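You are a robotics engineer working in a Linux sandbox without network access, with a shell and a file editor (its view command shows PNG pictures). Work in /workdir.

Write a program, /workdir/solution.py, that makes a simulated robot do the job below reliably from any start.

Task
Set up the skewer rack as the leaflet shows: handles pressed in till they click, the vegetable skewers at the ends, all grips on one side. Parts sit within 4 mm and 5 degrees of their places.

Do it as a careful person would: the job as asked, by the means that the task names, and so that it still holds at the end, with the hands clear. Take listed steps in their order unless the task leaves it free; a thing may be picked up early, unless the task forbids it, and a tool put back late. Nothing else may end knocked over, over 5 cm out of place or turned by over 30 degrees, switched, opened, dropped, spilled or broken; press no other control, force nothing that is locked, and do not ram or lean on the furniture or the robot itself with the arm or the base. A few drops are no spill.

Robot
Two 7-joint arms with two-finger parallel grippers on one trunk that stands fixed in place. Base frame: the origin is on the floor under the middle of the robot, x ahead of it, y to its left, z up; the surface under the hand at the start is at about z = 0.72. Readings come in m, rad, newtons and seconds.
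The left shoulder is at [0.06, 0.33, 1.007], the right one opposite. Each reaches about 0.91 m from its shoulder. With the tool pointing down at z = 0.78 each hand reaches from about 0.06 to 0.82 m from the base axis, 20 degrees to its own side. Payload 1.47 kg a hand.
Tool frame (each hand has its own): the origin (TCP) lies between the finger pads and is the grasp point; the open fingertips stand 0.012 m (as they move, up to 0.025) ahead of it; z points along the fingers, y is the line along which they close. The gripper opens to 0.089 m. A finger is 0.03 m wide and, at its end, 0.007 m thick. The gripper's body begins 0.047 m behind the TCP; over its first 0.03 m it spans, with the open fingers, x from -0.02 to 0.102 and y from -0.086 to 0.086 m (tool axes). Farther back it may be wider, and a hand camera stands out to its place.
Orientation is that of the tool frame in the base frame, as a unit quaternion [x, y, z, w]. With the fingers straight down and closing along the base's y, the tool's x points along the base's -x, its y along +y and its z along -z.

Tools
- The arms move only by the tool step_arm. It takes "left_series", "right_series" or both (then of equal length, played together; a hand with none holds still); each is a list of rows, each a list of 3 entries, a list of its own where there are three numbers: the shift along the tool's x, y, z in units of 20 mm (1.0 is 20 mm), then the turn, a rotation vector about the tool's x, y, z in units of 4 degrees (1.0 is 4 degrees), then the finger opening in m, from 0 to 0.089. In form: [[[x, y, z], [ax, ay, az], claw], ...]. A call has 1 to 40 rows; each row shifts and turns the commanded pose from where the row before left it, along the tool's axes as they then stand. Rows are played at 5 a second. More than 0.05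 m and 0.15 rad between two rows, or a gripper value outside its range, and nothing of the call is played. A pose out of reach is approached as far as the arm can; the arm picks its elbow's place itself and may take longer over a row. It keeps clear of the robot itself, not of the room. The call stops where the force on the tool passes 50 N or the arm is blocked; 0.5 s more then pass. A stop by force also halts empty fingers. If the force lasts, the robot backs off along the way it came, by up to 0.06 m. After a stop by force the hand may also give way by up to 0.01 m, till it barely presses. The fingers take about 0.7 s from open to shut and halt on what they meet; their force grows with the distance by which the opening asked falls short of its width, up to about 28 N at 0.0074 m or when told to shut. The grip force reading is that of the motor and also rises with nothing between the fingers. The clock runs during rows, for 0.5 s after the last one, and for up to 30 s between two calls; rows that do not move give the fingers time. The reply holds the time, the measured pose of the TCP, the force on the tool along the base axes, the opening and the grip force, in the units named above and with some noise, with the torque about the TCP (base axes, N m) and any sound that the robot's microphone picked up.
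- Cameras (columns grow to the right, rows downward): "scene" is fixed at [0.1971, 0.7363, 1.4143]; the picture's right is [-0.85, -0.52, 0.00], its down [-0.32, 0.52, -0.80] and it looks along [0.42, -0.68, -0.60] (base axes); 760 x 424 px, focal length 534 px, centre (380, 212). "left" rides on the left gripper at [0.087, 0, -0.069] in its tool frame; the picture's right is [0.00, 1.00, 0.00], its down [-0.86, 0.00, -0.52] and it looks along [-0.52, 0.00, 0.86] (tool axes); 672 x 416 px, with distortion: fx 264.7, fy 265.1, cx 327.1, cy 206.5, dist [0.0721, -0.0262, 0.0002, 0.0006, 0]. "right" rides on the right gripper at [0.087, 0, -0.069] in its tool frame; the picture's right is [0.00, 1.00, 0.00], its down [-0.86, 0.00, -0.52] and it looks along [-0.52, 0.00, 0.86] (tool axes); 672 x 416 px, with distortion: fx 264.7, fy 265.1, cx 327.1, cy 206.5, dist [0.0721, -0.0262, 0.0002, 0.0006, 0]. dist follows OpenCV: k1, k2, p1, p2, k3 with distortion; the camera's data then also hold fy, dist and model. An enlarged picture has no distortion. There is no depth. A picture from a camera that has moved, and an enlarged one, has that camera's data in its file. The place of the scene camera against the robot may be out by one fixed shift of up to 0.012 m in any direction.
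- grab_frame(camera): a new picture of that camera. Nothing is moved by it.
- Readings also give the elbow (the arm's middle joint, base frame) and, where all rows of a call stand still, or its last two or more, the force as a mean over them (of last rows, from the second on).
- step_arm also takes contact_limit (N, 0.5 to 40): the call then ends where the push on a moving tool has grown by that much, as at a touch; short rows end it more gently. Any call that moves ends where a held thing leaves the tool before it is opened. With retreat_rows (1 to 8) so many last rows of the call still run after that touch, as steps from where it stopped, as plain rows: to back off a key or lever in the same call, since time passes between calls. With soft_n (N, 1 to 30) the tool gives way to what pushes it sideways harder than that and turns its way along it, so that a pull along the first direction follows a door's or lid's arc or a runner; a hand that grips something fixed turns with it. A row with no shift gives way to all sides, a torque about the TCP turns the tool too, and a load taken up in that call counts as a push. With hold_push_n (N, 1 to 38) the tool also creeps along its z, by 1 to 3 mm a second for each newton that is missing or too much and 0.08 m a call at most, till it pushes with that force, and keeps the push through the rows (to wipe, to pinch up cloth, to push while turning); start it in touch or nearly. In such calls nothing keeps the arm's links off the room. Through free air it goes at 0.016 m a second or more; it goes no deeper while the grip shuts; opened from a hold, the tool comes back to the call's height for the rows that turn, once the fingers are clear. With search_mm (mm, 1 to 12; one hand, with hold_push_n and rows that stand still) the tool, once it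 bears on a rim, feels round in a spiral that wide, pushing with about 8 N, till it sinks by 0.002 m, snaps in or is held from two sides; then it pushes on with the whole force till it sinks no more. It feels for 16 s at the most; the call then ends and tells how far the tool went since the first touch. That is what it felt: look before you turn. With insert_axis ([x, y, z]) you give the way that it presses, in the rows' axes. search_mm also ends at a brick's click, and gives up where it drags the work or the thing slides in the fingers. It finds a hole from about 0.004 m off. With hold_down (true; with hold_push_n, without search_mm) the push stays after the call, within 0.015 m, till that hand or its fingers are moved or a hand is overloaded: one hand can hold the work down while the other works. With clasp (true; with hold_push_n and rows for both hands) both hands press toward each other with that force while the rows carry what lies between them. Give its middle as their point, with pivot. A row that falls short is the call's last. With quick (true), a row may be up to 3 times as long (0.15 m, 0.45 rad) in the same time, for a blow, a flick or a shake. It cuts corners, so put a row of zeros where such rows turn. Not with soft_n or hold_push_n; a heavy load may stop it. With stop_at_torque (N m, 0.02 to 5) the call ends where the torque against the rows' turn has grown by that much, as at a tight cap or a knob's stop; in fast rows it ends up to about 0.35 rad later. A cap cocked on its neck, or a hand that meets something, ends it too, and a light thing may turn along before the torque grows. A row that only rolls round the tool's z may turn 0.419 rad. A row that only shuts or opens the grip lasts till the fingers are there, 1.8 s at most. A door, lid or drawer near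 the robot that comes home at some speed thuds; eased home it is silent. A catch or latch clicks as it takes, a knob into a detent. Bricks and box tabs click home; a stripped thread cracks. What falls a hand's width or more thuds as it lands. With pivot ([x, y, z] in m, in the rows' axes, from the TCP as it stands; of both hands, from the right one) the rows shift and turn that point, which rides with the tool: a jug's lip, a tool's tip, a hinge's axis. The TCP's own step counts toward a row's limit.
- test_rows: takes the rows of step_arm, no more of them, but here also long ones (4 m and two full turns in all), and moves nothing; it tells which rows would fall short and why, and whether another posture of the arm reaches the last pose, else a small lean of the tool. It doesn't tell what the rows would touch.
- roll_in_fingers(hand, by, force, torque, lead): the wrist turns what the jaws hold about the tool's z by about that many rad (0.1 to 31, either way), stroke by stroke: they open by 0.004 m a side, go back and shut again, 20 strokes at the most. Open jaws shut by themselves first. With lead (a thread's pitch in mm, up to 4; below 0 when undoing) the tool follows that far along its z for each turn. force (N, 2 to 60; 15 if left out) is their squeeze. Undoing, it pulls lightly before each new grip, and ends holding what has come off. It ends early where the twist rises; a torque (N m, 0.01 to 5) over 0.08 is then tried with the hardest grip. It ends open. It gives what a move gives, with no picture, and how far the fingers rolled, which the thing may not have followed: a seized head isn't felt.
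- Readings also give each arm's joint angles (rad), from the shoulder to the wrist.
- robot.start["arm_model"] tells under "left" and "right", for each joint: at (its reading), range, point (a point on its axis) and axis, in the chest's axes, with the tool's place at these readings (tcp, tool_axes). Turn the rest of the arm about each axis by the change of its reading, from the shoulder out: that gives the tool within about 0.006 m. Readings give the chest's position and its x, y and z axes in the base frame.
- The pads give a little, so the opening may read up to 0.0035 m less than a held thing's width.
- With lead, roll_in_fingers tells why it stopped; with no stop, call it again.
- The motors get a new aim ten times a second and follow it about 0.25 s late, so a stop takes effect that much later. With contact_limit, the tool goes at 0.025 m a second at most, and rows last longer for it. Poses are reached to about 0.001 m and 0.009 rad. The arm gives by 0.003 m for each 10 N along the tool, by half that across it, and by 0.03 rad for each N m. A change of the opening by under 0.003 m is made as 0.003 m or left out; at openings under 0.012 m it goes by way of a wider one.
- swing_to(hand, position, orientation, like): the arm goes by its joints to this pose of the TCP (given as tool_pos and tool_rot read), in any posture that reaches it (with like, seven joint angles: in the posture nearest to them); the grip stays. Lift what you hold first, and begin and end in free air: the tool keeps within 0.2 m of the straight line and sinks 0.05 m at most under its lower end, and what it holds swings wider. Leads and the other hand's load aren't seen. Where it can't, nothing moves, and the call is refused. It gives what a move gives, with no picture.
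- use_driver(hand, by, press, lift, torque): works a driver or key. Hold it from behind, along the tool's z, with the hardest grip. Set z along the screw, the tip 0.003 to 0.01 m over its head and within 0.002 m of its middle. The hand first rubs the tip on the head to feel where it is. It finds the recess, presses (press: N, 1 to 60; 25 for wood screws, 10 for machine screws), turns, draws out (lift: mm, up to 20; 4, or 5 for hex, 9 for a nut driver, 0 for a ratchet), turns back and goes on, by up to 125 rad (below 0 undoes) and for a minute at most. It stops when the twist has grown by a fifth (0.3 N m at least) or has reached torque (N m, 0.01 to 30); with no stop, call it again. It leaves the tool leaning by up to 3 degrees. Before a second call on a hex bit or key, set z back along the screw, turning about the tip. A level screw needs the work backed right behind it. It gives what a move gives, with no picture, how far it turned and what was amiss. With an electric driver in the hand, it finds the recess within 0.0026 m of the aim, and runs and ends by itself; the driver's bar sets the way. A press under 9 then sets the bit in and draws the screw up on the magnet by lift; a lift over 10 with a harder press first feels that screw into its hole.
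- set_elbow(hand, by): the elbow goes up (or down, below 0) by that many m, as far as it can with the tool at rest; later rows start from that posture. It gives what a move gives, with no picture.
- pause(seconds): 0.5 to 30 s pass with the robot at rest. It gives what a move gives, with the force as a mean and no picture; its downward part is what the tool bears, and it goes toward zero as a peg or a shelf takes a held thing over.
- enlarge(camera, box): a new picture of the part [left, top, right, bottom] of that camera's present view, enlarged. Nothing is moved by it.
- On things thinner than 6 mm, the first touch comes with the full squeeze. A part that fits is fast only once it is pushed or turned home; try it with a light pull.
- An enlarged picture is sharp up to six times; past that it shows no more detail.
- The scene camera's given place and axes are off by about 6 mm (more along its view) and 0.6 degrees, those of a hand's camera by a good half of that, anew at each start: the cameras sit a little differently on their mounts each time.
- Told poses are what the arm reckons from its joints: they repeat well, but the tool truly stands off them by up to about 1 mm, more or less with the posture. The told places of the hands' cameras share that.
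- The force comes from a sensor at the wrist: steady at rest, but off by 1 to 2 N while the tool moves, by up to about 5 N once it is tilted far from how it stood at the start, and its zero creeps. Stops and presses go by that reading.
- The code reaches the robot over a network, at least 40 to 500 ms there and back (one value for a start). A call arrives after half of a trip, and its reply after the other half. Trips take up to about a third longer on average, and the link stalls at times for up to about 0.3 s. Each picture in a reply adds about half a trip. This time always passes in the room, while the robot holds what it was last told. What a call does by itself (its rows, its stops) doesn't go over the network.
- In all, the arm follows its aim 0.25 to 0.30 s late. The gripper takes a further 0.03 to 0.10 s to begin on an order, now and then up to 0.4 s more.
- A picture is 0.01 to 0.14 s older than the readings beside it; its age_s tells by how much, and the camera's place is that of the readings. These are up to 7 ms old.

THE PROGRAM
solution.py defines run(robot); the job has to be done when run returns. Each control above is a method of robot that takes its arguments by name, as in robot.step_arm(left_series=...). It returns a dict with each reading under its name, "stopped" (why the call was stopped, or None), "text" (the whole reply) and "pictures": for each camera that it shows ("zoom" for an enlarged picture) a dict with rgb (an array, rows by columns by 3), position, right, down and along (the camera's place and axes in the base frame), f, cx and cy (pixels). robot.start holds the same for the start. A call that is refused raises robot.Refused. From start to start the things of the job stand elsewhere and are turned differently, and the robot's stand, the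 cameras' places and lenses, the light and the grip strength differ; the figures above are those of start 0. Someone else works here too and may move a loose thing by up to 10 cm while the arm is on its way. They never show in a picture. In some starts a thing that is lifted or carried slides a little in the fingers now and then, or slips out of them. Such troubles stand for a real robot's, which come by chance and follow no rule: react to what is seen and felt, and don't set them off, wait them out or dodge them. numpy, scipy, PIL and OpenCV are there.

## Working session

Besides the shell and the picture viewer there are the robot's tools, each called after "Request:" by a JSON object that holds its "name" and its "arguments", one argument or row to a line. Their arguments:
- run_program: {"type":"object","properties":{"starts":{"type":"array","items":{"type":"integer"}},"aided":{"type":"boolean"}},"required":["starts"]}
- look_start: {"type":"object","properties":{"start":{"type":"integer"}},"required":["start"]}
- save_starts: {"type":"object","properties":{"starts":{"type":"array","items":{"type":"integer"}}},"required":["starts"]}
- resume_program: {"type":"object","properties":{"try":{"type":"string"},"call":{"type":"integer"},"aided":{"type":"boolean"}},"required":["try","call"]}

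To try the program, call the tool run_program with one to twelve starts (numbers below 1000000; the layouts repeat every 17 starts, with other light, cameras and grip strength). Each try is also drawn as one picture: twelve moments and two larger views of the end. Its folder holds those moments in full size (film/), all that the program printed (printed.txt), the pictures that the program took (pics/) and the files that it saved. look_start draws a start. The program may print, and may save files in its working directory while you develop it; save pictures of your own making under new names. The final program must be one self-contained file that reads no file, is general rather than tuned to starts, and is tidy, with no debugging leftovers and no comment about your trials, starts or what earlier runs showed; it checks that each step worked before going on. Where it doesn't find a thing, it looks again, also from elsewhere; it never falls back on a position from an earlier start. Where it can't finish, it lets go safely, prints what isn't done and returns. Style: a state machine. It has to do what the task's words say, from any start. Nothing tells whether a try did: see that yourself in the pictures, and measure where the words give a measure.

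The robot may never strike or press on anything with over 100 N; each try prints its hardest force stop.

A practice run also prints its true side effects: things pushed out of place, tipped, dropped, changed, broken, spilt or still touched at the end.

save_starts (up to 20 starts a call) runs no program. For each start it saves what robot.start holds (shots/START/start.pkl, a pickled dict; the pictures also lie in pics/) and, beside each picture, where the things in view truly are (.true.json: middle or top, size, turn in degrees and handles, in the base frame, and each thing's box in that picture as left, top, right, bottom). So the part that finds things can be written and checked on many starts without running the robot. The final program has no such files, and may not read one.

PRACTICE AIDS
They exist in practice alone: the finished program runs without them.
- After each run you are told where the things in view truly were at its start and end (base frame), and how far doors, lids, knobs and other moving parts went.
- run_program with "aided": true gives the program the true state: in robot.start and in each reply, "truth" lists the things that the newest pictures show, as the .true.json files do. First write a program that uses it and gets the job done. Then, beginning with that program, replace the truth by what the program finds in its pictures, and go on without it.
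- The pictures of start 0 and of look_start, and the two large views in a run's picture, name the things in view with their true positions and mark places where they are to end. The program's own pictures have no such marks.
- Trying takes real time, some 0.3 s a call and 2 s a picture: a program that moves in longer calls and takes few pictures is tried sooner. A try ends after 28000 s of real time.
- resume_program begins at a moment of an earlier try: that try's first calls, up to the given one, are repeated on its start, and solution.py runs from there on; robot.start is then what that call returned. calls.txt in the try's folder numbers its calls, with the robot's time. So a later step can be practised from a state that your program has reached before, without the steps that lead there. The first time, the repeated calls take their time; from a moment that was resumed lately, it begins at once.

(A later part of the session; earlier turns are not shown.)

```bash
cd /workdir && cp dev/final_027.py solution.py; for s in 67 69 76 78; do echo "=== $s"; sed -n '/approach.*lamb/,$p' runs/030_start$s/out.txt | grep -v "track\|measure\|surveyed\|sits\|width\|  grasp\|hold pitch\|  insert\|^survey t\|height" | cut -c1-230 | head -70; done
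```

```text
=== 67
approach t=393 call 209 lamb
carry: INJECTED u 0.81
recover t=419 call 221 
    DROP lamb from [0.56, -0.223, 0.737] tool [0.622, -0.085, 0.926] [([0.637, -0.004, 0.778], -12.0, 0), ([0.677, -0.261, 0.737], -64.0, 0), ([0.729, -0.372, 0.737], -65.0, 0), ([0.694, -0.298, 0.737], -64.0, 0)]
    #70 search base [0.59, 0.6, 0.59, 0.38] ['err [-1.3 -0.8  1.6] yaw 0.1 tilt 0.7/0']
seek t=451 call 235 lamb
    #74 likeliest 0.65 err [ 0.4 -0.5  1.1] yaw 0.4 tilt 1.1/0 cpu 100
    #77 likeliest 0.66 err [ 0.3 -0.6  0.7] yaw 0.3 tilt 1.0/0 cpu 162
  reach t=519 call 248 
     right relay False hold [ 2.  0. 16.] [ 0. -0. -1.] tilt 1
approach t=603 call 274 lamb
carry: INJECTED u 0.34
recover t=623 call 286 
    DROP lamb from [0.596, -0.3, 0.737] tool [0.597, -0.288, 0.926] [([0.639, 0.002, 0.778], -12.0, 0), ([0.673, -0.264, 0.737], -58.0, 0), ([0.729, -0.372, 0.737], -65.0, 0), ([0.694, -0.298, 0.737], -64.0, 0)]
    #90 search base [0.6, 0.46, 0.46, 0.24] ['err [-1.1 -2.3  1.5] yaw 0.2 tilt 0.4/0']
survey: the lamb skewer is not in its seat
recover t=661 call 300 
    #94 search base [0.59, 0.55, 0.59, 0.59] ['err [-0.6 -2.4  1.1] yaw -0.3 tilt 0.2/0']
seek t=696 call 310 lamb
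    #98 likeliest 0.65 err [ 0.8 -1.1  0.9] yaw 0.3 tilt 0.3/0 cpu 240
    #101 likeliest 0.65 err [ 0.5 -0.9  0.8] yaw 0.3 tilt 0.4/0 cpu 303
    #104 search base [0.61, 0.46, 0.59, 0.22] ['err [-1.4 -2.2  1.9] yaw 0.2 tilt 0.3/0']
seek t=829 call 333 lamb
    #108 likeliest 0.64 err [ 2.7  0.1 -0.9] yaw 0.5 tilt 0.8/0 cpu 369
    #111 likeliest 0.64 err [ 2.5  0.2 -0.6] yaw 0.4 tilt 1.0/0 cpu 430
  reach t=897 call 345 
     right relay False hold [ 4.7 -1.3 19.1] [-0.1  0.1 -1. ] tilt 9
  tip_over t=976 call 364 
     TIP -45 right push [-0.1  0.3  0. ] h 0.9
approach t=986 call 371 lamb
carry: INJECTED u 0.69
recover t=1015 call 383 
    DROP lamb from [0.613, -0.338, 0.737] tool [0.563, -0.113, 0.926] [([0.639, 0.003, 0.778], -11.0, 0), ([0.604, 0.007, 0.778], -13.0, 0), ([0.729, -0.372, 0.737], -65.0, 0), ([0.598, -0.102, 0.784], 37.0, 75)]
    #124 search base [0.54, 0.42, 0.25, 0.35] ['err [-0.8 -0.9 -0. ] yaw -0.2 tilt 0.3/0']
survey: the lamb skewer is not in its seat
recover t=1053 call 397 
    #128 search base [0.59, 0.47, 0.51, 0.23] ['err [-0.2 -1.6  0.3] yaw -0.4 tilt 0.4/0']
seek t=1094 call 407 lamb
    #132 likeliest 0.58 err [-0.7 -0.3 -0.5] yaw -60.0 tilt 31.9/75 cpu 518
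    #135 likeliest 0.60 err [ 0.2 -0.4 -0.5] yaw -59.9 tilt 32.3/75 cpu 578
  reach t=1166 call 421 
     right relay False hold [ 3.4 -2.7 19.3] [-0.1  0.1 -1. ] tilt 29
grasp: the fingers met something above the lamb skewer
recover t=1210 call 425 
    #138 search base [0.55, 0.49, 0.51, 0.53] ['err [ 0.  -2.1  0. ] yaw -0.4 tilt 0.4/0']
seek t=1248 call 438 lamb
    #142 likeliest 0.63 err [ 1.2 -0.5 -1.3] yaw -59.8 tilt 32.8/76 cpu 646
    #145 likeliest 0.63 err [ 1.2 -0.5 -0.8] yaw -59.8 tilt 32.6/76 cpu 705
  reach t=1317 call 450 
     right relay False hold [-0.9 -2.8 20.2] [ 0.1  0.1 -1. ] tilt 40
grasp: the fingers met something above the lamb skewer
recover t=1361 call 454 
    #148 search base [0.5, 0.54, 0.3, 0.53] ['err [-0.1 -1.3 -0.5] yaw -0.3 tilt 0.4/0']
seek t=1400 call 467 lamb
    #152 likeliest 0.63 err [ 1.1 -0.6 -1.7] yaw -59.7 tilt 32.9/76 cpu 771
    #155 likeliest 0.63 err [ 1.1 -0.5 -1.2] yaw -59.7 tilt 32.7/76 cpu 827
  reach t=1469 call 479 
     right relay False hold [ 7.5  0.  19.4] [-0.3 -0.  -1. ] tilt 17
align: the lamb skewer does not come to rest over its seat
recover t=1572 call 526 
    #171 search base [0.6, 0.48, 0.55, 0.23] ['err [-1.  -2.3  1.3] yaw -0.3 tilt 0.2/0']
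align: the lamb skewer does not come to rest over its seat
recover t=1648 call 561 
    #184 search base [0.57, 0.47, 0.53, 0.25] ['err [-0.8 -2.2  1.5] yaw -0.3 tilt 0.3/0']
align: the lamb skewer does not come to rest over its seat
recover t=1718 call 596 
    #197 search base [0.54, 0.48, 0.58, 0.56] ['err [-0.9 -1.8  1.1] yaw -0.3 tilt 0.3/0']
insert: the lamb skewer does not enter its seat
recover t=1821 call 654 
    #210 search base [0.57, 0.48, 0.24, 0.52] ['err [-0.5 -0.4 -0.5] yaw -0.1 tilt 0.3/0']
=== 69
approach t=338 call 189 lamb
carry: INJECTED u 0.28
recover t=362 call 201 
    DROP lamb from [0.461, -0.255, 0.737] tool [0.485, -0.226, 0.926] [([0.555, -0.249, 0.737], 171.0, 90), ([0.561, -0.326, 0.737], -82.0, 0), ([0.577, -0.447, 0.737], -83.0, 0), ([0.566, -0.367, 0.737], -81.0, 0)]
    #64 search base [0.65, 0.65, 0.54, 0.37] ['err [ 1.  -0.4 -0.4] yaw -0.0 tilt 0.2/0']
seek t=393 call 215 lamb
    #68 likeliest 0.65 err [-0.5 -1.8  0.1] yaw -73.1 tilt 1.0/90 cpu 92
    #71 likeliest 0.66 err [-0.4 -1.9  0.1] yaw -73.2 tilt 0.9/90 cpu 153
  reach t=456 call 227 
     right relay False hold [ 2.   5.8 20.1] [ 0.  -0.3 -1. ] tilt 16
  tip_over t=532 call 248 
     TIP 39 right push [-0.3 -0.4  0.9] h 1.6
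approach t=539 call 255 lamb
carry: INJECTED u 0.67
recover t=562 call 267 
    DROP lamb from [0.472, -0.34, 0.737] tool [0.545, -0.148, 0.926] [([0.554, -0.006, 0.778], -155.0, 180), ([0.558, -0.12, 0.772], 117.0, 110), ([0.577, -0.447, 0.737], -83.0, 0), ([0.566, -0.367, 0.737], -81.0, 0)]
    #84 search base [0.6, 0.58, 0.46, 0.48] ['err [0.4 0.6 1.7] yaw -0.1 tilt 0.3/0']
seek t=599 call 281 lamb
    #88 likeliest 0.60 err [-1.7 -1.2 -0.1] yaw 46.4 tilt 25.8/110 cpu 224
    #91 likeliest 0.61 err [-1.4 -1.2 -0.1] yaw 46.3 tilt 25.6/110 cpu 285
  reach t=663 call 293 
     right relay False hold [ 3.3  1.3 18.2] [-0.1 -0.1 -1. ] tilt 21
grasp: the fingers met something above the lamb skewer
recover t=706 call 297 
    #94 search base [0.61, 0.49, 0.59, 0.48] ['err [0.5 0.8 1.7] yaw -0.1 tilt 0.4/0']
seek t=743 call 310 lamb
    #98 likeliest 0.62 err [-1.2 -0.8 -0. ] yaw 46.4 tilt 25.5/110 cpu 351
    #101 likeliest 0.63 err [-1.4 -1.  -0.3] yaw 46.4 tilt 25.3/110 cpu 414
  reach t=808 call 322 
     right relay False hold [ 4.9 -2.8 20.2] [-0.1  0.1 -1. ] tilt 22
grasp: the fingers met something above the lamb skewer
recover t=851 call 326 
    #104 search base [0.62, 0.49, 0.48, 0.59] ['err [0.3 0.5 1.7] yaw -0.1 tilt 0.4/0']
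seek t=888 call 339 lamb
    #108 likeliest 0.63 err [-1.5 -1.  -0.1] yaw 46.4 tilt 25.5/110 cpu 480
    #111 likeliest 0.63 err [-1.5 -1.  -0.3] yaw 46.4 tilt 25.6/110 cpu 543
  reach t=952 call 351 
     right relay False hold [-0.9  2.8 20.2] [ 0.1 -0.1 -1. ] tilt 32
align: the lamb skewer does not show in the fingers
recover t=1020 call 368 
    #117 search base [0.61, 0.6, 0.5, 0.46] ['err [0.7 0.4 1.9] yaw -0.2 tilt 0.3/0']
align: the lamb skewer does not show in the fingers
recover t=1068 call 390 
    #124 search base [0.59, 0.49, 0.59, 0.48] ['err [0.7 0.1 1.8] yaw -0.2 tilt 0.4/0']
align: the lamb skewer does not show in the fingers
recover t=1120 call 412 
    #131 search base [0.66, 0.43, 0.5, 0.59] ['err [0.8 0.3 1.7] yaw -0.2 tilt 0.2/0']
align: the lamb skewer does not show in the fingers
recover t=1171 call 434 
    #138 search base [0.59, 0.59, 0.48, 0.46] ['err [0.5 0.4 1.6] yaw -0.2 tilt 0.2/0']
align: the lamb skewer does not show in the fingers
recover t=1224 call 456 
    #145 search base [0.61, 0.43, 0.43, 0.61] ['err [0.9 0.2 1.5] yaw -0.2 tilt 0.2/0']
align: the lamb skewer does not show in the fingers
give_up t=1274 call 478 
finish t=1292 call 484 
Not in place: lamb skewer, lamb skewer, lamb skewer, vegetable skewer, vegetable skewer
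JUDGE BAD p4.0 r2.4/0/4 r1.8/0/2 h0.9 h0.9 l2.8/1/180 l35.3/1/180 l69.3/1/180 l103.2/1/180 v-296.9/74/0 v-256.9/74/0
cpu 603
=== 76
approach t=492 call 251 lamb
carry: INJECTED u 0.82
recover t=519 call 263 
    DROP lamb from [0.546, -0.122, 0.737] tool [0.675, -0.01, 0.927] [([0.638, 0.069, 0.778], 28.0, 0), ([0.631, -0.21, 0.737], -93.0, 0), ([0.624, -0.333, 0.737], -94.0, 0), ([0.628, -0.251, 0.737], -92.0, 0)]
    #82 search base [0.57, 0.58, 0.26, 0.36] ['err [-1.3 -0.2  2.6] yaw 0.0 tilt 0.4/0']
seek t=550 call 277 lamb
    #86 likeliest 0.68 err [-0.6  0.4  1.6] yaw -0.3 tilt 0.2/0 cpu 99
    #89 likeliest 0.67 err [-0.6  0.4  1.6] yaw -0.3 tilt 0.4/0 cpu 160
    #92 search base [0.59, 0.43, 0.57, 0.33] ['err [-0.8 -0.8  2.2] yaw 0.4 tilt 0.6/0']
survey: the lamb skewer is not in its seat
recover t=677 call 299 
    #96 search base [0.6, 0.6, 0.27, 0.25] ['err [-0.9 -1.   1.2] yaw 0.3 tilt 0.0/0']
seek t=706 call 309 lamb
    #100 likeliest 0.68 err [-0.6  0.4  1.6] yaw -0.3 tilt 0.2/0 cpu 228
    #103 likeliest 0.68 err [-0.5  0.5  1.6] yaw -0.3 tilt 0.1/0 cpu 291
    #106 search base [0.58, 0.46, 0.58, 0.59] ['err [-0.4 -1.2  1.5] yaw 0.3 tilt 0.3/0']
survey: the lamb skewer is not in its seat
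recover t=831 call 331 
    #110 search base [0.59, 0.6, 0.23, 0.31] ['err [-0.5 -0.7  0.5] yaw 0.3 tilt 0.1/0']
seek t=860 call 341 lamb
    #114 likeliest 0.67 err [-0.5  0.5  1.4] yaw -0.3 tilt 0.1/0 cpu 356
    #117 likeliest 0.67 err [-0.5  0.6  1.5] yaw -0.3 tilt 0.1/0 cpu 417
    #120 search base [0.6, 0.46, 0.46, 0.33] ['err [-0.3 -0.9  1.4] yaw 0.5 tilt 0.4/0']
survey: the lamb skewer is not in its seat
recover t=987 call 363 
    #124 search base [0.57, 0.57, 0.57, 0.25] ['err [-0.5 -0.8  0.9] yaw 0.3 tilt 0.1/0']
seek t=1016 call 373 lamb
    #128 likeliest 0.68 err [-0.6  0.5  1.5] yaw -0.3 tilt 0.2/0 cpu 484
    #131 likeliest 0.68 err [-0.6  0.5  1.5] yaw -0.3 tilt 0.2/0 cpu 547
    #134 search base [0.61, 0.46, 0.46, 0.6] ['err [-0.3 -0.9  1.7] yaw 0.5 tilt 0.3/0']
survey: the lamb skewer is not in its seat
recover t=1144 call 395 
    #138 search base [0.61, 0.61, 0.38, 0.25] ['err [-0.6 -0.8  1.2] yaw 0.4 tilt 0.2/0']
seek t=1174 call 405 lamb
    #142 likeliest 0.68 err [-0.4  0.5  1.6] yaw -0.3 tilt 0.3/0 cpu 615
    #145 likeliest 0.68 err [-0.5  0.5  1.7] yaw -0.3 tilt 0.1/0 cpu 677
    #148 search base [0.59, 0.46, 0.59, 0.31] ['err [-0.3 -1.1  1.1] yaw 0.5 tilt 0.5/0']
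survey: the lamb skewer is not in its seat
recover t=1302 call 427 
    #152 search base [0.6, 0.57, 0.28, 0.28] ['err [-0.3 -0.8  0.6] yaw 0.3 tilt 0.1/0']
seek t=1331 call 437 lamb
    #156 likeliest 0.67 err [-0.4  0.4  1.9] yaw -0.3 tilt 0.2/0 cpu 740
    #159 likeliest 0.67 err [-0.4  0.6  1.6] yaw -0.3 tilt 0.1/0 cpu 800
    #162 search base [0.58, 0.44, 0.44, 0.33] ['err [-0.2 -1.2  1.1] yaw 0.5 tilt 0.4/0']
survey: the lamb skewer is not in its seat
recover t=1460 call 459 
    #166 search base [0.59, 0.57, 0.25, 0.28] ['err [-0.3 -1.1  0.5] yaw 0.3 tilt 0.1/0']
seek t=1489 call 469 lamb
    #170 likeliest 0.68 err [-0.4  0.6  1.8] yaw -0.3 tilt 0.1/0 cpu 864
    #173 likeliest 0.68 err [-0.4  0.6  1.7] yaw -0.3 tilt 0.1/0 cpu 919
    #176 search base [0.6, 0.46, 0.6, 0.63] ['err [-0.8 -1.2  0.8] yaw -0.0 tilt 0.1/0']
survey: the lamb skewer is not in its seat
recover t=1616 call 491 
    #180 search base [0.61, 0.58, 0.57, 0.24] ['err [-0.4 -1.   1. ] yaw 0.3 tilt 0.1/0']
seek t=1645 call 501 lamb
    #184 likeliest 0.68 err [-0.4  0.5  1.8] yaw -0.3 tilt 0.1/0 cpu 982
    #187 likeliest 0.68 err [-0.6  0.6  1.6] yaw -0.3 tilt 0.1/0 cpu 1039
    #190 search base [0.59, 0.45, 0.46, 0.29] ['err [-0.5 -1.1  1.6] yaw 0.5 tilt 0.4/0']
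survey: the lamb skewer is not in its seat
give_up t=1769 call 523 
finish t=1769 call 523 
Not in place: lamb skewer, lamb skewer, lamb skewer, lamb skewer, vegetable skewer, vegetable skewer
JUDGE BAD p1.0 r0.6 r2.4/-0/4 h1.1 h0.6 l-2.7 l-34.4 l-68.3 l-102.3 v-261.2/61/0 v-217.3/61/0
cpu 1046
=== 78
approach t=340 call 181 lamb
carry: INJECTED u 0.40
recover t=365 call 193 
    DROP lamb from [0.537, -0.126, 0.737] tool [0.553, -0.104, 0.925] [([0.621, -0.061, 0.732], 97.0, 180), ([0.625, -0.213, 0.737], -91.0, 0), ([0.621, -0.335, 0.737], -92.0, 0), ([0.624, -0.254, 0.737], -91.0, 0)]
    #62 search base [0.67, 0.66, 0.67, 0.64] ['err [0.5 0.1 0.6] yaw -0.1 tilt 0.4/0']
seek t=395 call 207 lamb
    #66 likeliest 0.68 err [-0.8  0.1  0.9] yaw 0.4 tilt 0.6/180 cpu 93
    #69 likeliest 0.68 err [-0.9  0.1  0.7] yaw 0.4 tilt 0.6/180 cpu 154
  reach t=460 call 219 
     left relay False hold [ 0.6 -2.7 19.3] [ 0.1  0.1 -1. ] tilt 9
grasp: the fingers met something above the lamb skewer
recover t=507 call 224 
    #72 search base [0.66, 0.65, 0.67, 0.6] ['err [ 0.2 -0.3  0.8] yaw -0.0 tilt 0.1/0']
seek t=536 call 236 lamb
    #76 likeliest 0.68 err [-1.2  0.3  0.9] yaw 0.4 tilt 0.5/180 cpu 211
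    #79 likeliest 0.68 err [-1.1  0.2  0.5] yaw 0.4 tilt 1.1/180 cpu 272
  reach t=601 call 248 
     right relay False hold [ 4.9 -2.8 20.2] [-0.1  0.1 -1. ] tilt 10
  tip_over t=677 call 270 
     TIP -39 right push [ 0.  -1.1  2.3] h 1.4
approach t=686 call 277 lamb
      heard thud t 706.9
carry: INJECTED u 0.41
recover t=709 call 289 
    DROP lamb from [0.534, -0.211, 0.737] tool [0.539, -0.158, 0.926] [([0.575, 0.022, 0.778], -180.0, 180), ([0.595, -0.119, 0.737], -92.0, 0), ([0.621, -0.335, 0.737], -92.0, 0), ([0.624, -0.254, 0.737], -91.0, 0)]
    #92 search base [0.65, 0.52, 0.65, 0.53] ['err [-0.5  0.1  1.4] yaw 0.1 tilt 0.1/0']
seek t=743 call 303 lamb
    #96 likeliest 0.66 err [-0.6  0.2  1. ] yaw 0.5 tilt 0.8/0 cpu 338
    #99 likeliest 0.66 err [-0.7  0.   0.4] yaw 0.5 tilt 0.7/0 cpu 400
  reach t=807 call 315 
     left relay False hold [ 0.6 -2.7 19.3] [ 0.1  0.1 -1. ] tilt 10
carry: the right arm finds no place to watch from
recover t=862 call 323 
    #102 search base [0.63, 0.49, 0.63, 0.33] ['err [1.  0.1 0.7] yaw 0.0 tilt 0.4/0']
carry: the right arm finds no place to watch from
recover t=892 call 336 
    #106 search base [0.64, 0.64, 0.48, 0.5] ['err [0.8 0.2 0.7] yaw -0.2 tilt 0.3/0']
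carry: the right arm finds no place to watch from
recover t=928 call 349 
    #110 search base [0.67, 0.64, 0.5, 0.64] ['err [1.  0.5 0.5] yaw 0.0 tilt 0.5/0']
carry: the right arm finds no place to watch from
recover t=961 call 362 
    #114 search base [0.63, 0.5, 0.63, 0.5] ['err [1.1 0.6 0.5] yaw 0.0 tilt 0.4/0']
carry: the right arm finds no place to watch from
recover t=995 call 375 
    #118 search base [0.64, 0.48, 0.64, 0.35] ['err [1.1 0.3 0.5] yaw -0.0 tilt 0.3/0']
carry: the right arm finds no place to watch from
recover t=1028 call 388 
    #122 search base [0.64, 0.64, 0.48, 0.4] ['err [0.8 0.1 0.7] yaw -0.1 tilt 0.3/0']
carry: the right arm finds no place to watch from
recover t=1061 call 401 
    #126 search base [0.63, 0.63, 0.5, 0.61] ['err [ 1.  -0.1  0.7] yaw -0.2 tilt 0.2/0']
carry: the right arm finds no place to watch from
give_up t=1095 call 414 
finish t=1115 call 420 
Not in place: lamb skewer, lamb skewer, lamb skewer, vegetable skewer, vegetable skewer
JUDGE BAD p2.2 r0.1 r0.1 h0.1 h1.1 l0.5/-0/180 l34.0/-0/180 l68.0/-0/180 l102.0/-0/180 v-198.7/89/0 v-272.8/89/0
cpu 455
```

```bash
cd /workdir && grep -h "sits" runs/030_start76/out.txt | head -4; echo; sed -n '/reach t=1469/,/recover t=1648/p' runs/030_start67/out.txt | cut -c1-200; sed -n '/reach t=952/,/recover t=1068/p' runs/030_start69/out.txt | cut -c1-200; grep -n "sits.*False" runs/030_start*/out.txt | cut -c1-200 | head -30; cat src/f_bench.py
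```

```text
    sits lamb False [0.65] [-3.8 -2.   0.1  0.   0.   0.4] err [-1.6  0.7  0. ] yaw -0.4 tilt 0.0/0
    sits lamb False [0.65] [-3.7 -1.9  0.  -0.4 -0.1  0.3] err [-1.5  1.   0.1] yaw -0.5 tilt 0.4/0
    sits lamb False [0.6] [-3.7 -2.7  0.5  1.5  0.   0.8] err [-1.5  0.7  0.5] yaw -0.1 tilt 1.5/0
    sits lamb False [0.62] [-3.7 -2.7 -0.   0.3 -0.   0.7] err [-1.5  0.6  0. ] yaw -0.1 tilt 0.3/0

  reach t=1469 call 479 
     right relay False hold [ 7.5  0.  19.4] [-0.3 -0.  -1. ] tilt 17
  grasp t=1508 call 481 
     width 0.0104
    #158 track base [0.56, 0.56, 0.56, 0.57] err [-0.4 -0.8 -0.1] yaw 0.2 tilt 0.0/0
    #159 measure 0.58 moved [-2.   0.  -0.5  0.4  2.7 -0.1] err [-0.5  0.1  0.1] yaw 13.0 tilt 2.6/76 | base err [ 0.4 -1.6  0. ] yaw 0.2 t
    #161 measure 0.59 moved [-0.5 -0.  -0.3 -0.2 -1.   0. ] err [-1.   0.6 -1. ] yaw -2.8 tilt 1.0/75 | base err [ 0.4 -1.6  0. ] yaw 0.2 t
  insert t=1544 call 501 
     height 15.5 push [ 0.3  0.9 -2.7] -> align
    #163 measure 0.55 moved [  0.4   0.    0.4  -0.  -11.8  -0.1] err [ 1.6 -0.2 -0.8] yaw -40.9 tilt 11.4/77 | base err [ 0.4 -1.6  0. ] yaw 0.2 t
    #165 measure 0.55 moved [ 0.1  0.  -0.2  0.2 -1.6  0.2] err [1.3 0.1 0.7] yaw -24.6 tilt 7.1/77 | base err [ 0.4 -1.6  0. ] yaw 0.2 t
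    #167 measure 0.54 moved [-0.1  0.   0.2  0.3 -0.1  0.2] err [1.3 0.2 0.9] yaw -24.5 tilt 7.2/77 | base err [ 0.4 -1.6  0. ] yaw 0.2 t
    #169 measure 0.54 moved [-0.   0.  -0.   0.1 -0.3  0.2] err [1.2 0.4 1.2] yaw -24.3 tilt 7.5/77 | base err [ 0.4 -1.6  0. ] yaw 0.2 t
align: the lamb skewer does not come to rest over its seat
recover t=1572 call 526 
survey t=1576 call 527 
    #171 search base [0.6, 0.48, 0.55, 0.23] ['err [-1.  -2.3  1.3] yaw -0.3 tilt 0.2/0']
    #172 track base [0.58, 0.6, 0.41, 0.6] err [ 0.3 -0.1  0.7] yaw 0.1 tilt 0.5/0
    #173 track base [0.56, 0.5, 0.42, 0.23] err [-0.  -2.6  1.2] yaw -0.5 tilt 0.3/0
    #174 track base [0.63] err [-0.  -0.6  0.2] yaw 0.0 tilt 0.2/0
    surveyed err [0.5 0.1 0. ] yaw 0.3 tilt 0.0/0 slips [0.5, 1.4, 0.9] sup 0.75
    sits lamb True [0.72] [ 1.9  0.6 -0.9 -4.9 -0.2 -1. ] err [ 0.1 -0.6 -0.5] yaw 0.4 tilt 4.9/0
    #176 measure 0.54 moved [-1.3 -0.  -0.5 -0.  -0.8 -0.1] err [0.5 0.7 1.3] yaw 0.4 tilt 1.0/76 | base err [0.5 0.1 0. ] yaw 0.3 tilt
    #178 measure 0.60 moved [-0.4  0.   0.2 -0.  -2.4 -0. ] err [ 0.3 -0.4  1.1] yaw -7.0 tilt 2.4/76 | base err [0.5 0.1 0. ] yaw 0.3 tilt
    #180 measure 0.54 moved [-0.4  0.   1.2  0.  -1.5  0.1] err [0.4 0.  0.9] yaw -7.0 tilt 1.4/76 | base err [0.5 0.1 0. ] yaw 0.3 tilt
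    #182 measure 0.53 moved [-0.2  0.   0.1 -0.  -2.9  0.2] err [-0.  -1.1  0.3] yaw -13.8 tilt 3.1/75 | base err [0.5 0.1 0. ] yaw 0.3 tilt
align: the lamb skewer does not come to rest over its seat
recover t=1648 call 561 
  reach t=952 call 351 
     right relay False hold [-0.9  2.8 20.2] [ 0.1 -0.1 -1. ] tilt 32
  grasp t=992 call 353 
     width 0.0111
    #114 track base [0.55, 0.55, 0.54, 0.21] err [1.3 1.1 1.1] yaw 0.1 tilt 0.1/0
    #115 measure 0.14 moved [ 0.9  0.  -2.1  0.   6.1 -0. ] err [14.7  7.7 49.9] yaw -74.0 tilt 5.8/95 | base err [ 0.  -0.8  0. ] yaw -0.1 
align: the lamb skewer does not show in the fingers
recover t=1020 call 368 
survey t=1026 call 369 
    #117 search base [0.61, 0.6, 0.5, 0.46] ['err [0.7 0.4 1.9] yaw -0.2 tilt 0.3/0']
    #118 track base [0.67] err [0.4 1.5 1.6] yaw -0.2 tilt 0.3/0
    #119 track base [0.62] err [0.8 0.9 1.1] yaw -0.2 tilt 0.7/0
    #120 track base [0.65] err [0.9 0.8 0.3] yaw -0.4 tilt 0.7/0
    surveyed err [0.6 0.3 0. ] yaw -0.1 tilt 0.0/0 slips [0.2, 0.6, 0.3] sup 0.80
    sits lamb True [0.7] [ 1.5 -0.4  1.8 -4.4  0.2 -0.4] err [-0.7 -0.5  1.3] yaw 0.5 tilt 4.5/180
    #122 measure 0.10 moved [ 1.9 -0.  -1.4 -0.3 -2.3 -0. ] err [22.8  7.4 59.7] yaw -74.8 tilt 2.3/94 | base err [0.6 0.3 0. ] yaw -0.1 til
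align: the lamb skewer does not show in the fingers
recover t=1068 call 390 
runs/030_start67/out.txt:135:    sits lamb False [0.63] [ 3.  -2.3  0.1 -0.9 -0.5 -0.1] err [ 1.4 -3.   0.8] yaw 0.1 tilt 1.0/0
runs/030_start67/out.txt:183:    sits lamb False [0.42] [ 3.8 -2.9  0.1  0.2 -0.2  0.7] err [ 0.7 -1.4  0.3] yaw -0.2 tilt 0.2/0
runs/030_start75/out.txt:262:    sits lamb False [0.64] [ 3.3 -0.5 -0.6 -5.8 -0.7  0.3] err [-1.8 -0.3  0.5] yaw 0.4 tilt 5.8/0
runs/030_start75/out.txt:273:    sits lamb False [0.45] [ 4.6  4.7  0.1  0.1 -1.4 -1.6] err [-8.9 -1.7 -5.5] yaw 2.5 tilt 1.4/6
runs/030_start75/out.txt:321:    sits lamb False [0.7] [ 5.  -1.   1.6  2.1 -0.6  0.1] err [ 0.4 -0.9  2.6] yaw 0.1 tilt 2.2/0
runs/030_start75/out.txt:330:    sits lamb False [0.52] [-1.8 -4.3  2.4 -2.7 -1.5  6.3] err [ 0.9 -1.2  0.4] yaw -0.7 tilt 3.1/4
runs/030_start75/out.txt:339:    sits lamb False [0.64] [ 6.9 -0.1  1.8 -0.5 -0.2  0.2] err [ 0.8 -1.   2.2] yaw 0.1 tilt 0.5/180
runs/030_start75/out.txt:348:    sits vegetable False [0.55] [ 3.4 -1.3  2.2  0.5 -0.3  0.3] err [-0.2 -0.9  2.6] yaw 0.3 tilt 0.6/180
runs/030_start76/out.txt:141:    sits lamb False [0.65] [-3.8 -2.   0.1  0.   0.   0.4] err [-1.6  0.7  0. ] yaw -0.4 tilt 0.0/0
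runs/030_start76/out.txt:159:    sits lamb False [0.65] [-3.7 -1.9  0.  -0.4 -0.1  0.3] err [-1.5  1.   0.1] yaw -0.5 tilt 0.4/0
runs/030_start76/out.txt:177:    sits lamb False [0.6] [-3.7 -2.7  0.5  1.5  0.   0.8] err [-1.5  0.7  0.5] yaw -0.1 tilt 1.5/0
runs/030_start76/out.txt:195:    sits lamb False [0.62] [-3.7 -2.7 -0.   0.3 -0.   0.7] err [-1.5  0.6  0. ] yaw -0.1 tilt 0.3/0
runs/030_start76/out.txt:213:    sits lamb False [0.61] [-3.8 -2.8  0.3  1.4  0.   0.7] err [-1.5  0.5  0.3] yaw -0.1 tilt 1.4/0
runs/030_start76/out.txt:231:    sits lamb False [0.61] [-3.8 -2.7  0.1  1.1 -0.1  0.8] err [-1.6  0.6  0.2] yaw -0.1 tilt 1.1/0
runs/030_start76/out.txt:249:    sits lamb False [0.64] [-3.7 -2.3  0.   1.4  0.2  0.5] err [-1.7  0.6 -0.2] yaw -0.4 tilt 1.4/0
runs/030_start76/out.txt:267:    sits lamb False [0.64] [-3.7 -2.4  0.1  1.5  0.2  0.5] err [-1.7  0.8 -0.2] yaw -0.3 tilt 1.5/0
# ------------------------------------------------------------------------- what is on the table

SKEWERS = ("lamb", "vegetable")
AREAS = {"middle": (0.60, 0.03), "left": (0.68, 0.33), "right": (0.62, -0.29)}
ALL_OVER = list(itertools.product((0.35, 0.55, 0.75), (-0.42, -0.21, 0.0, 0.21, 0.42)))
FAR_SIDE = 0.17                              # a hand that crosses farther would meet the other one
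FIRST_LOOK = {"base": "middle", "holder": "left", "pan": "left", "lamb": "right", "vegetable": "right"}
LYING = collections.defaultdict(pose, {kind: pose(z=0.017) for kind in SKEWERS})
FALLEN = {"pan": ((0, -12, 12), (0, 12, 24), 0.04),      # pitches and rolls in degrees, and the greatest height
          "rail": ((0,), (24, 46, 68, 90, 110), 0.04),
          "handle": ((0, -25, 25), (30, 60, 88, 115), 0.04),
          **{kind: ((0, -8, 8, -16, 16, -25, 25), (0,), 0.07) for kind in SKEWERS}}
CLEAR, FAIR, FAINT = 0.62, 0.45, 0.32        # support for a thing that is surely, probably or possibly there
TRACE = 0.24                                 # support for a thing that the fingers feel
STANDING, FOUND = 0.34, 0.42                 # credit for a fallen part in a slot or seat, and elsewhere
MOUNT_DOUBT = doubt((3, 3, 8), 0.4)
POSTURE_DOUBT = doubt(0.4, 0.08)             # of a camera, between two postures of its arm
ROUGH = doubt((5, 5, 10), (0.6, 0.6, 3))     # of a thing seen by a camera whose mount is not known yet
RESTING = doubt((4, 4, 1.5), (0.5, 0.7, 2))
SURVEYED = doubt(1.5, 0.15)
IN_SLOT = doubt((1.5, 1.2, 0.7), (2, 0.4, 0.7))


@dataclass(eq=False)
class Part:
    kind: str
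    pose: np.ndarray
    slot: np.ndarray = None    # its pose in the holder, as long as it stands there
    seat: np.ndarray = None    # its pose on the base, once it is there
    fallen: bool = False       # whether it may lie anyhow
    lost: np.ndarray = None    # the point at which the fingers were found to have lost it

    @property
    def model(self):
        return MODELS[self.kind]


def apart(first, second):
    """Whether two sightings are of different things."""
    return length(np.subtract(*(apply(thing.pose, thing.model.middle) for thing in (first, second)))) > 0.02


class Bench:
    """What is known of the things on the table, and the ways of looking for them."""

    def __init__(self, robot):
        self.robot = robot
        self.left, self.right = self.arms = Arm(robot, "left"), Arm(robot, "right")
        self.left.other, self.right.other = self.right, self.left
        self.mounts = {arm: Body(None, np.eye(4), MOUNT_DOUBT) for arm in self.arms}
        self.tints = {arm: np.ones(3) for arm in self.arms}    # how each camera shows grey
        self.calibrated = False
        self.base = self.holder = None
        self.parts = [Part(kind, None, slot) for kind, slots in STOWED.items() for slot in slots]

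    def rack(self, without=None):
        """The bodies of the parts that sit on the base."""
        return [Body(part.model, self.base @ part.seat) for part in self.parts
                if part.seat is not None and part is not without]

    def model(self, kind, without=None):
        """The looks of a thing; the base and the holder with the parts that are on them."""
        if kind not in ("base", "holder"):
            return MODELS[kind]
        model = Model(MODELS[kind].period).include(MODELS[kind], pose())
        for part in self.parts:
            place = part.seat if kind == "base" else part.slot
            if place is not None and part is not without:
                model.include(part.model, place)
                model.period = max(model.period, part.model.period)
        return model

    def fixtures(self, without=None):
        return [Body(self.model("base", without), self.base), Body(self.model("holder", without), self.holder)]

    def loose(self, without=None):
        """The bodies of the parts that lie about."""
        return [Body(part.model, part.pose) for part in self.parts
                if part.slot is None and part.seat is None and part is not without]

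    def move_holder(self, frame):
        self.holder = footprint(frame)
        for part in self.parts:
            if part.slot is not None:
                part.pose = self.holder @ part.slot

    def look(self, arm, points=None):
        """A picture from a hand's camera, enlarged as far as it still shows the points."""
        lens = self.robot.start["pictures"][arm.side]
        size = np.array(lens["rgb"].shape[1::-1])
        low, high = np.zeros(2), size
        if points is not None:
            local = (apply(inverse(arm.pose), points) - CAMERA_PLACE) @ CAMERA_AXES
            pixels = lens["f"] * local[:, :2] / np.maximum(local[:, 2:], 0.03) + (lens["cx"], lens["cy"])
            low, high = np.clip([pixels.min(axis=0) - 22, pixels.max(axis=0) + 22], 0, size)
        half = size / 2 * np.clip(np.max((high - low) / size), 0.25, 1)
        middle = np.clip((low + high) / 2, half, size - half)
        reply = self.robot.enlarge(camera=arm.side, box=np.round([*middle - half, *middle + half]).astype(int).tolist())
        hands = [Body(hand_model(each.width, with_camera=each is not arm), each.pose) for each in self.arms]
        return View(reply["pictures"]["zoom"], self.tints[arm], self.mounts[arm], hands)

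    def nearest_arm(self, place):
        return self.left if place[1] > -0.05 else self.right

    def park(self, arm):
        goal = view_from_above(arm, np.array([0.52, arm.sign * 0.38, TABLE]), 0.36, -arm.sign * 90 * DEG)
        if arm.flipped:
            arm.swing(goal)
        else:
            arm.travel(goal, slack=0.05)

    def make_way(self, arm, goal):
        """Parks the other arm if it is near the place where this one is going, and rights a flipped wrist."""
        other = arm.other
        spans = apply(goal, HAND_OUTLINE)[:, None] - apply(other.pose, np.vstack([HAND_OUTLINE, *other.cargo]))
        if np.linalg.norm(spans[..., :2], axis=2).min() < 0.12 or arm.sign * (other.pose[1, 3] - goal[1, 3]) > 0:
            self.park(other)
        if arm.flipped:
            self.park(arm)

    def look_down(self, arm, target, distance, twist, lean=0.0, points=None):
        goal = view_from_above(arm, target, distance, arm.sign * twist, lean)
        self.make_way(arm, goal)
        arm.opening = WIDE_OPEN
        arm.travel(goal, slack=0.06)
        return self.look(arm, points)

    def adjust_camera(self, arm):
        """Takes a camera's place on the hand from how it sees the fingertips, and its tint from the grey table.

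        What lies on the table is redder than that.
        """
        table = np.array(list(itertools.product(np.arange(0.35, 0.8, 0.01), np.arange(-0.3, 0.3, 0.01), [TABLE])))
        views, colours = [], np.zeros((0, 3))
        for twist in (-30, -60, -90):
            view = self.look_down(arm, np.r_[AREAS[arm.side], TABLE] - 0.1 * X, 0.36, twist * DEG)
            colours = np.vstack([colours, view.colours(table) + 0.01])
            view.told, view.hands = inverse(arm.pose) @ view.told, []
            views.append(view)
        colours /= colours.mean(axis=1, keepdims=True)
        self.tints[arm] = np.median(colours[colours[:, 0] <= np.median(colours[:, 0])], axis=0)
        tips, score = refine(views, MODELS["fingertips"], pose(), doubt(3, 0))
        if score > FAIR:
            lens = views[0].told
            pivot = apply(inverse(lens), 0.003 * Z)
            self.mounts[arm] = Body(None, inverse(tips.pose @ lens) @ lens, doubt(0.3, 0.4), pivot)

    def is_loose(self, view, body, kind):
        """Whether a sighting is of its kind rather than of a like one, and not of a part on the base."""
        if kind in SKEWERS and kind != max(SKEWERS, key=lambda name: support([view], Body(MODELS[name], body.pose))):
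            return False
        return all(apart(body, other) for other in self.rack() if other.model is body.model)

    def search(self, kind, count=1, around=None, spread=RESTING):
        """Looks down on one part of the table after another; gives the poses at which the kind is seen."""
        first = AREAS[FIRST_LOOK[kind]] if around is None else tuple(around[:2])
        areas = sorted(set(AREAS.values()) - {first}, key=lambda area: length(np.subtract(area, first)))
        model, others = self.model(kind), [] if kind in ("base", "holder") else self.fixtures()
        loaded = len(model.boxes) > len(MODELS[kind].boxes)
        enough = FAINT + 0.04 if around is not None else FAIR if loaded else CLEAR - 0.07
        for area, twist in [(first, -90), (first, 0), (first, 90), *itertools.product(areas, (-90, 0))]:
            arm, target = self.nearest_arm(area), np.r_[area, TABLE]
            if len(arm.cargo) and abs(area[1]) > FAR_SIDE:
                continue
            view, found = self.look_down(arm.other if len(arm.cargo) else arm, target, 0.42, twist * DEG), []
            frames = sweep([view], model, LYING[kind], target, 0.27, count + 3)
            for body, score in best_first(refine([view], model, frame, spread, others) for frame in frames):
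                if score > enough and self.is_loose(view, body, kind) and all(apart(body, other) for other in found):
                    found.append(body)
            if found:
                return [body.pose for body in found[:count]]
        return []

    def locate(self, kind, **options):
        for frame in self.search(kind, **options):
            return frame
        raise Setback(f"no {kind} is to be seen")

    def find_fallen(self, part, place, seat):
        """Looks from three sides, then closer, for a part that may lie anyhow near a place; its body or None."""
        model, (pitches, rolls, top), fixtures = part.model, FALLEN[part.kind], self.fixtures()
        turns = [pose(pitch=pitch * DEG, roll=roll * DEG) for pitch, roll in itertools.product(pitches, rolls)]
        shake = doubt((12, 2, 4), (0, 6, 2)) if part.kind in SKEWERS else doubt(3, (20, 10, 4))
        stowed = [Body(other.model, other.pose) for other in self.parts if other.slot is not None]
        twins = [body for body in stowed + self.rack() + self.loose(without=part)
                 if length(body.model.corners - model.corners) < 0.001]
        homes = [self.base @ seat] + [self.holder @ slot for slot in STOWED.get(part.kind, ())]
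        views, frames = [], [part.pose, homes[0]]
        for distance, radius, grain in ((0.33, 0.15, 0.008), (0.27, 0.035, 0.005)):
            target = np.r_[place[:2], TABLE + 0.025]
            points = target + (radius + length(model.corners[0] - model.middle)) * np.array([X, Y, -X, -Y])
            views += [self.look_down(self.nearest_arm(place), target, distance, twist * DEG, lean * DEG, points)
                      for twist, lean in ((-110, 20), (0, 0), (110, 20))]
            for home in homes if part.kind in STOWED else ():
                body = refine(views, model, home, 1.3 * IN_SLOT, fixtures)[0]
                if credit(views, body, fixtures, twins) > STANDING:
                    return body
            for turn in turns:
                attitude = raised(turn, -apply(turn, model.corners)[:, 2].min())
                heights = np.arange(0, top, 1.7 * grain)
                frames += sweep(views[-3:], model, attitude, target, radius, 25 // len(turns), heights, grain)
            body, score = likeliest(views, model, frames, shake, fixtures, twins)
            place, frames = apply(body.pose, model.middle), [body.pose]
        return body if score > FOUND and self.is_loose(views[-1], body, part.kind) else None

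    def track(self, view, kind, frame, spread=RESTING, others=(), enough=FAIR):
        """Where a view shows a thing: where it was, or else somewhere around; None if it is not seen."""
        model = self.model(kind)
        best, score = refine([view], model, frame, spread, others)
        if score < CLEAR or kind == "pan":
            for found in sweep([view], model, inverse(footprint(frame)) @ frame, apply(frame, model.middle), 0.13, 3):
                found = turned_like(found, frame, model)
                body, rival = refine([view], model, found, np.maximum(spread, RESTING), others)
                if rival > score + (0.01 if kind == "pan" else 0.05) and self.is_loose(view, body, kind):
                    best, score = body, rival
        return best.pose if score > enough and self.is_loose(view, best, kind) else None

    def track_part(self, view, part):
        """Brings a part's pose up to date from a close view."""
        if part.slot is not None:
            found = self.track(view, "holder", self.holder, enough=FAINT)
            if found is None:
                self.holder = None
                raise Setback("the holder is not where it was")
            self.move_holder(found)
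            body, score = refine([view], part.model, part.pose, IN_SLOT, self.fixtures(part))
            found = body.pose if score > FAINT else None
        else:
            found = self.track(view, part.kind, part.pose, RESTING, self.fixtures(part))
        if found is None:
            part.slot, part.fallen = None, True
            if part.kind not in STOWED:
                self.parts.remove(part)
            raise Setback(f"the {part.kind} is not where it was")
        part.pose = found
        self.parts = [other for other in self.parts if other is part or other.kind != part.kind
                      or other.seat is not None or apart(part, other)]

    def base_has_moved(self, view, others=()):
        found = self.track(view, "base", self.base, SURVEYED, others, FAINT)
        return found is None or gap(MODELS["base"], footprint(found), self.base) > 0.007

    def survey(self, arms):
        """Finds the base and views it from three sides with each arm; gives the views.

        The first survey also tells how the cameras sit on the hands.
        """
        spread, views = RESTING if self.calibrated else 1.5 * ROUGH, []
        found = self.locate("base", around=None if self.base is None else self.base[:3, 3], spread=spread)
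        found = footprint(found if self.base is None else turned_like(found, self.base, MODELS["base"]))
        base = Body(MODELS["base"], found, doubt((20, 20, 0.3), (0.05, 0.05, 10)))
        self.base, corners = found, apply(found, self.model("base").corners)
        for arm, (twist, lean) in itertools.product(arms, ((-115, 0), (0, 25), (115, 0))):
            view = self.look_down(arm, raised(found, BASE[2])[:3, 3], 0.27, twist * DEG, lean * DEG, corners)
            seen = self.track(view, "base", found, spread, enough=FAINT)
            if seen is None or gap(base.model, seen, found) > 0.04:
                raise Setback("the base is not where it was")
            view.slip.spread = POSTURE_DOUBT
            view.shift(seen, found)
            views.append(view)
        mounts = [] if self.calibrated else list(self.mounts.values())
        fit(views, [base], self.rack(), (0.003, 0.003, 0.002, 0.001, 0.001), [*mounts, *(view.slip for view in views)])
        discord = max(length(view.slip.departure() / POSTURE_DOUBT) for view in views)
        if discord > 8 or support(views, base, self.rack()) < FAIR:
            for mount in mounts:
                mount.pose = mount.guess
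            raise Setback("the views of the base do not agree")
        self.base, self.calibrated = footprint(base.pose), True
        return views
```

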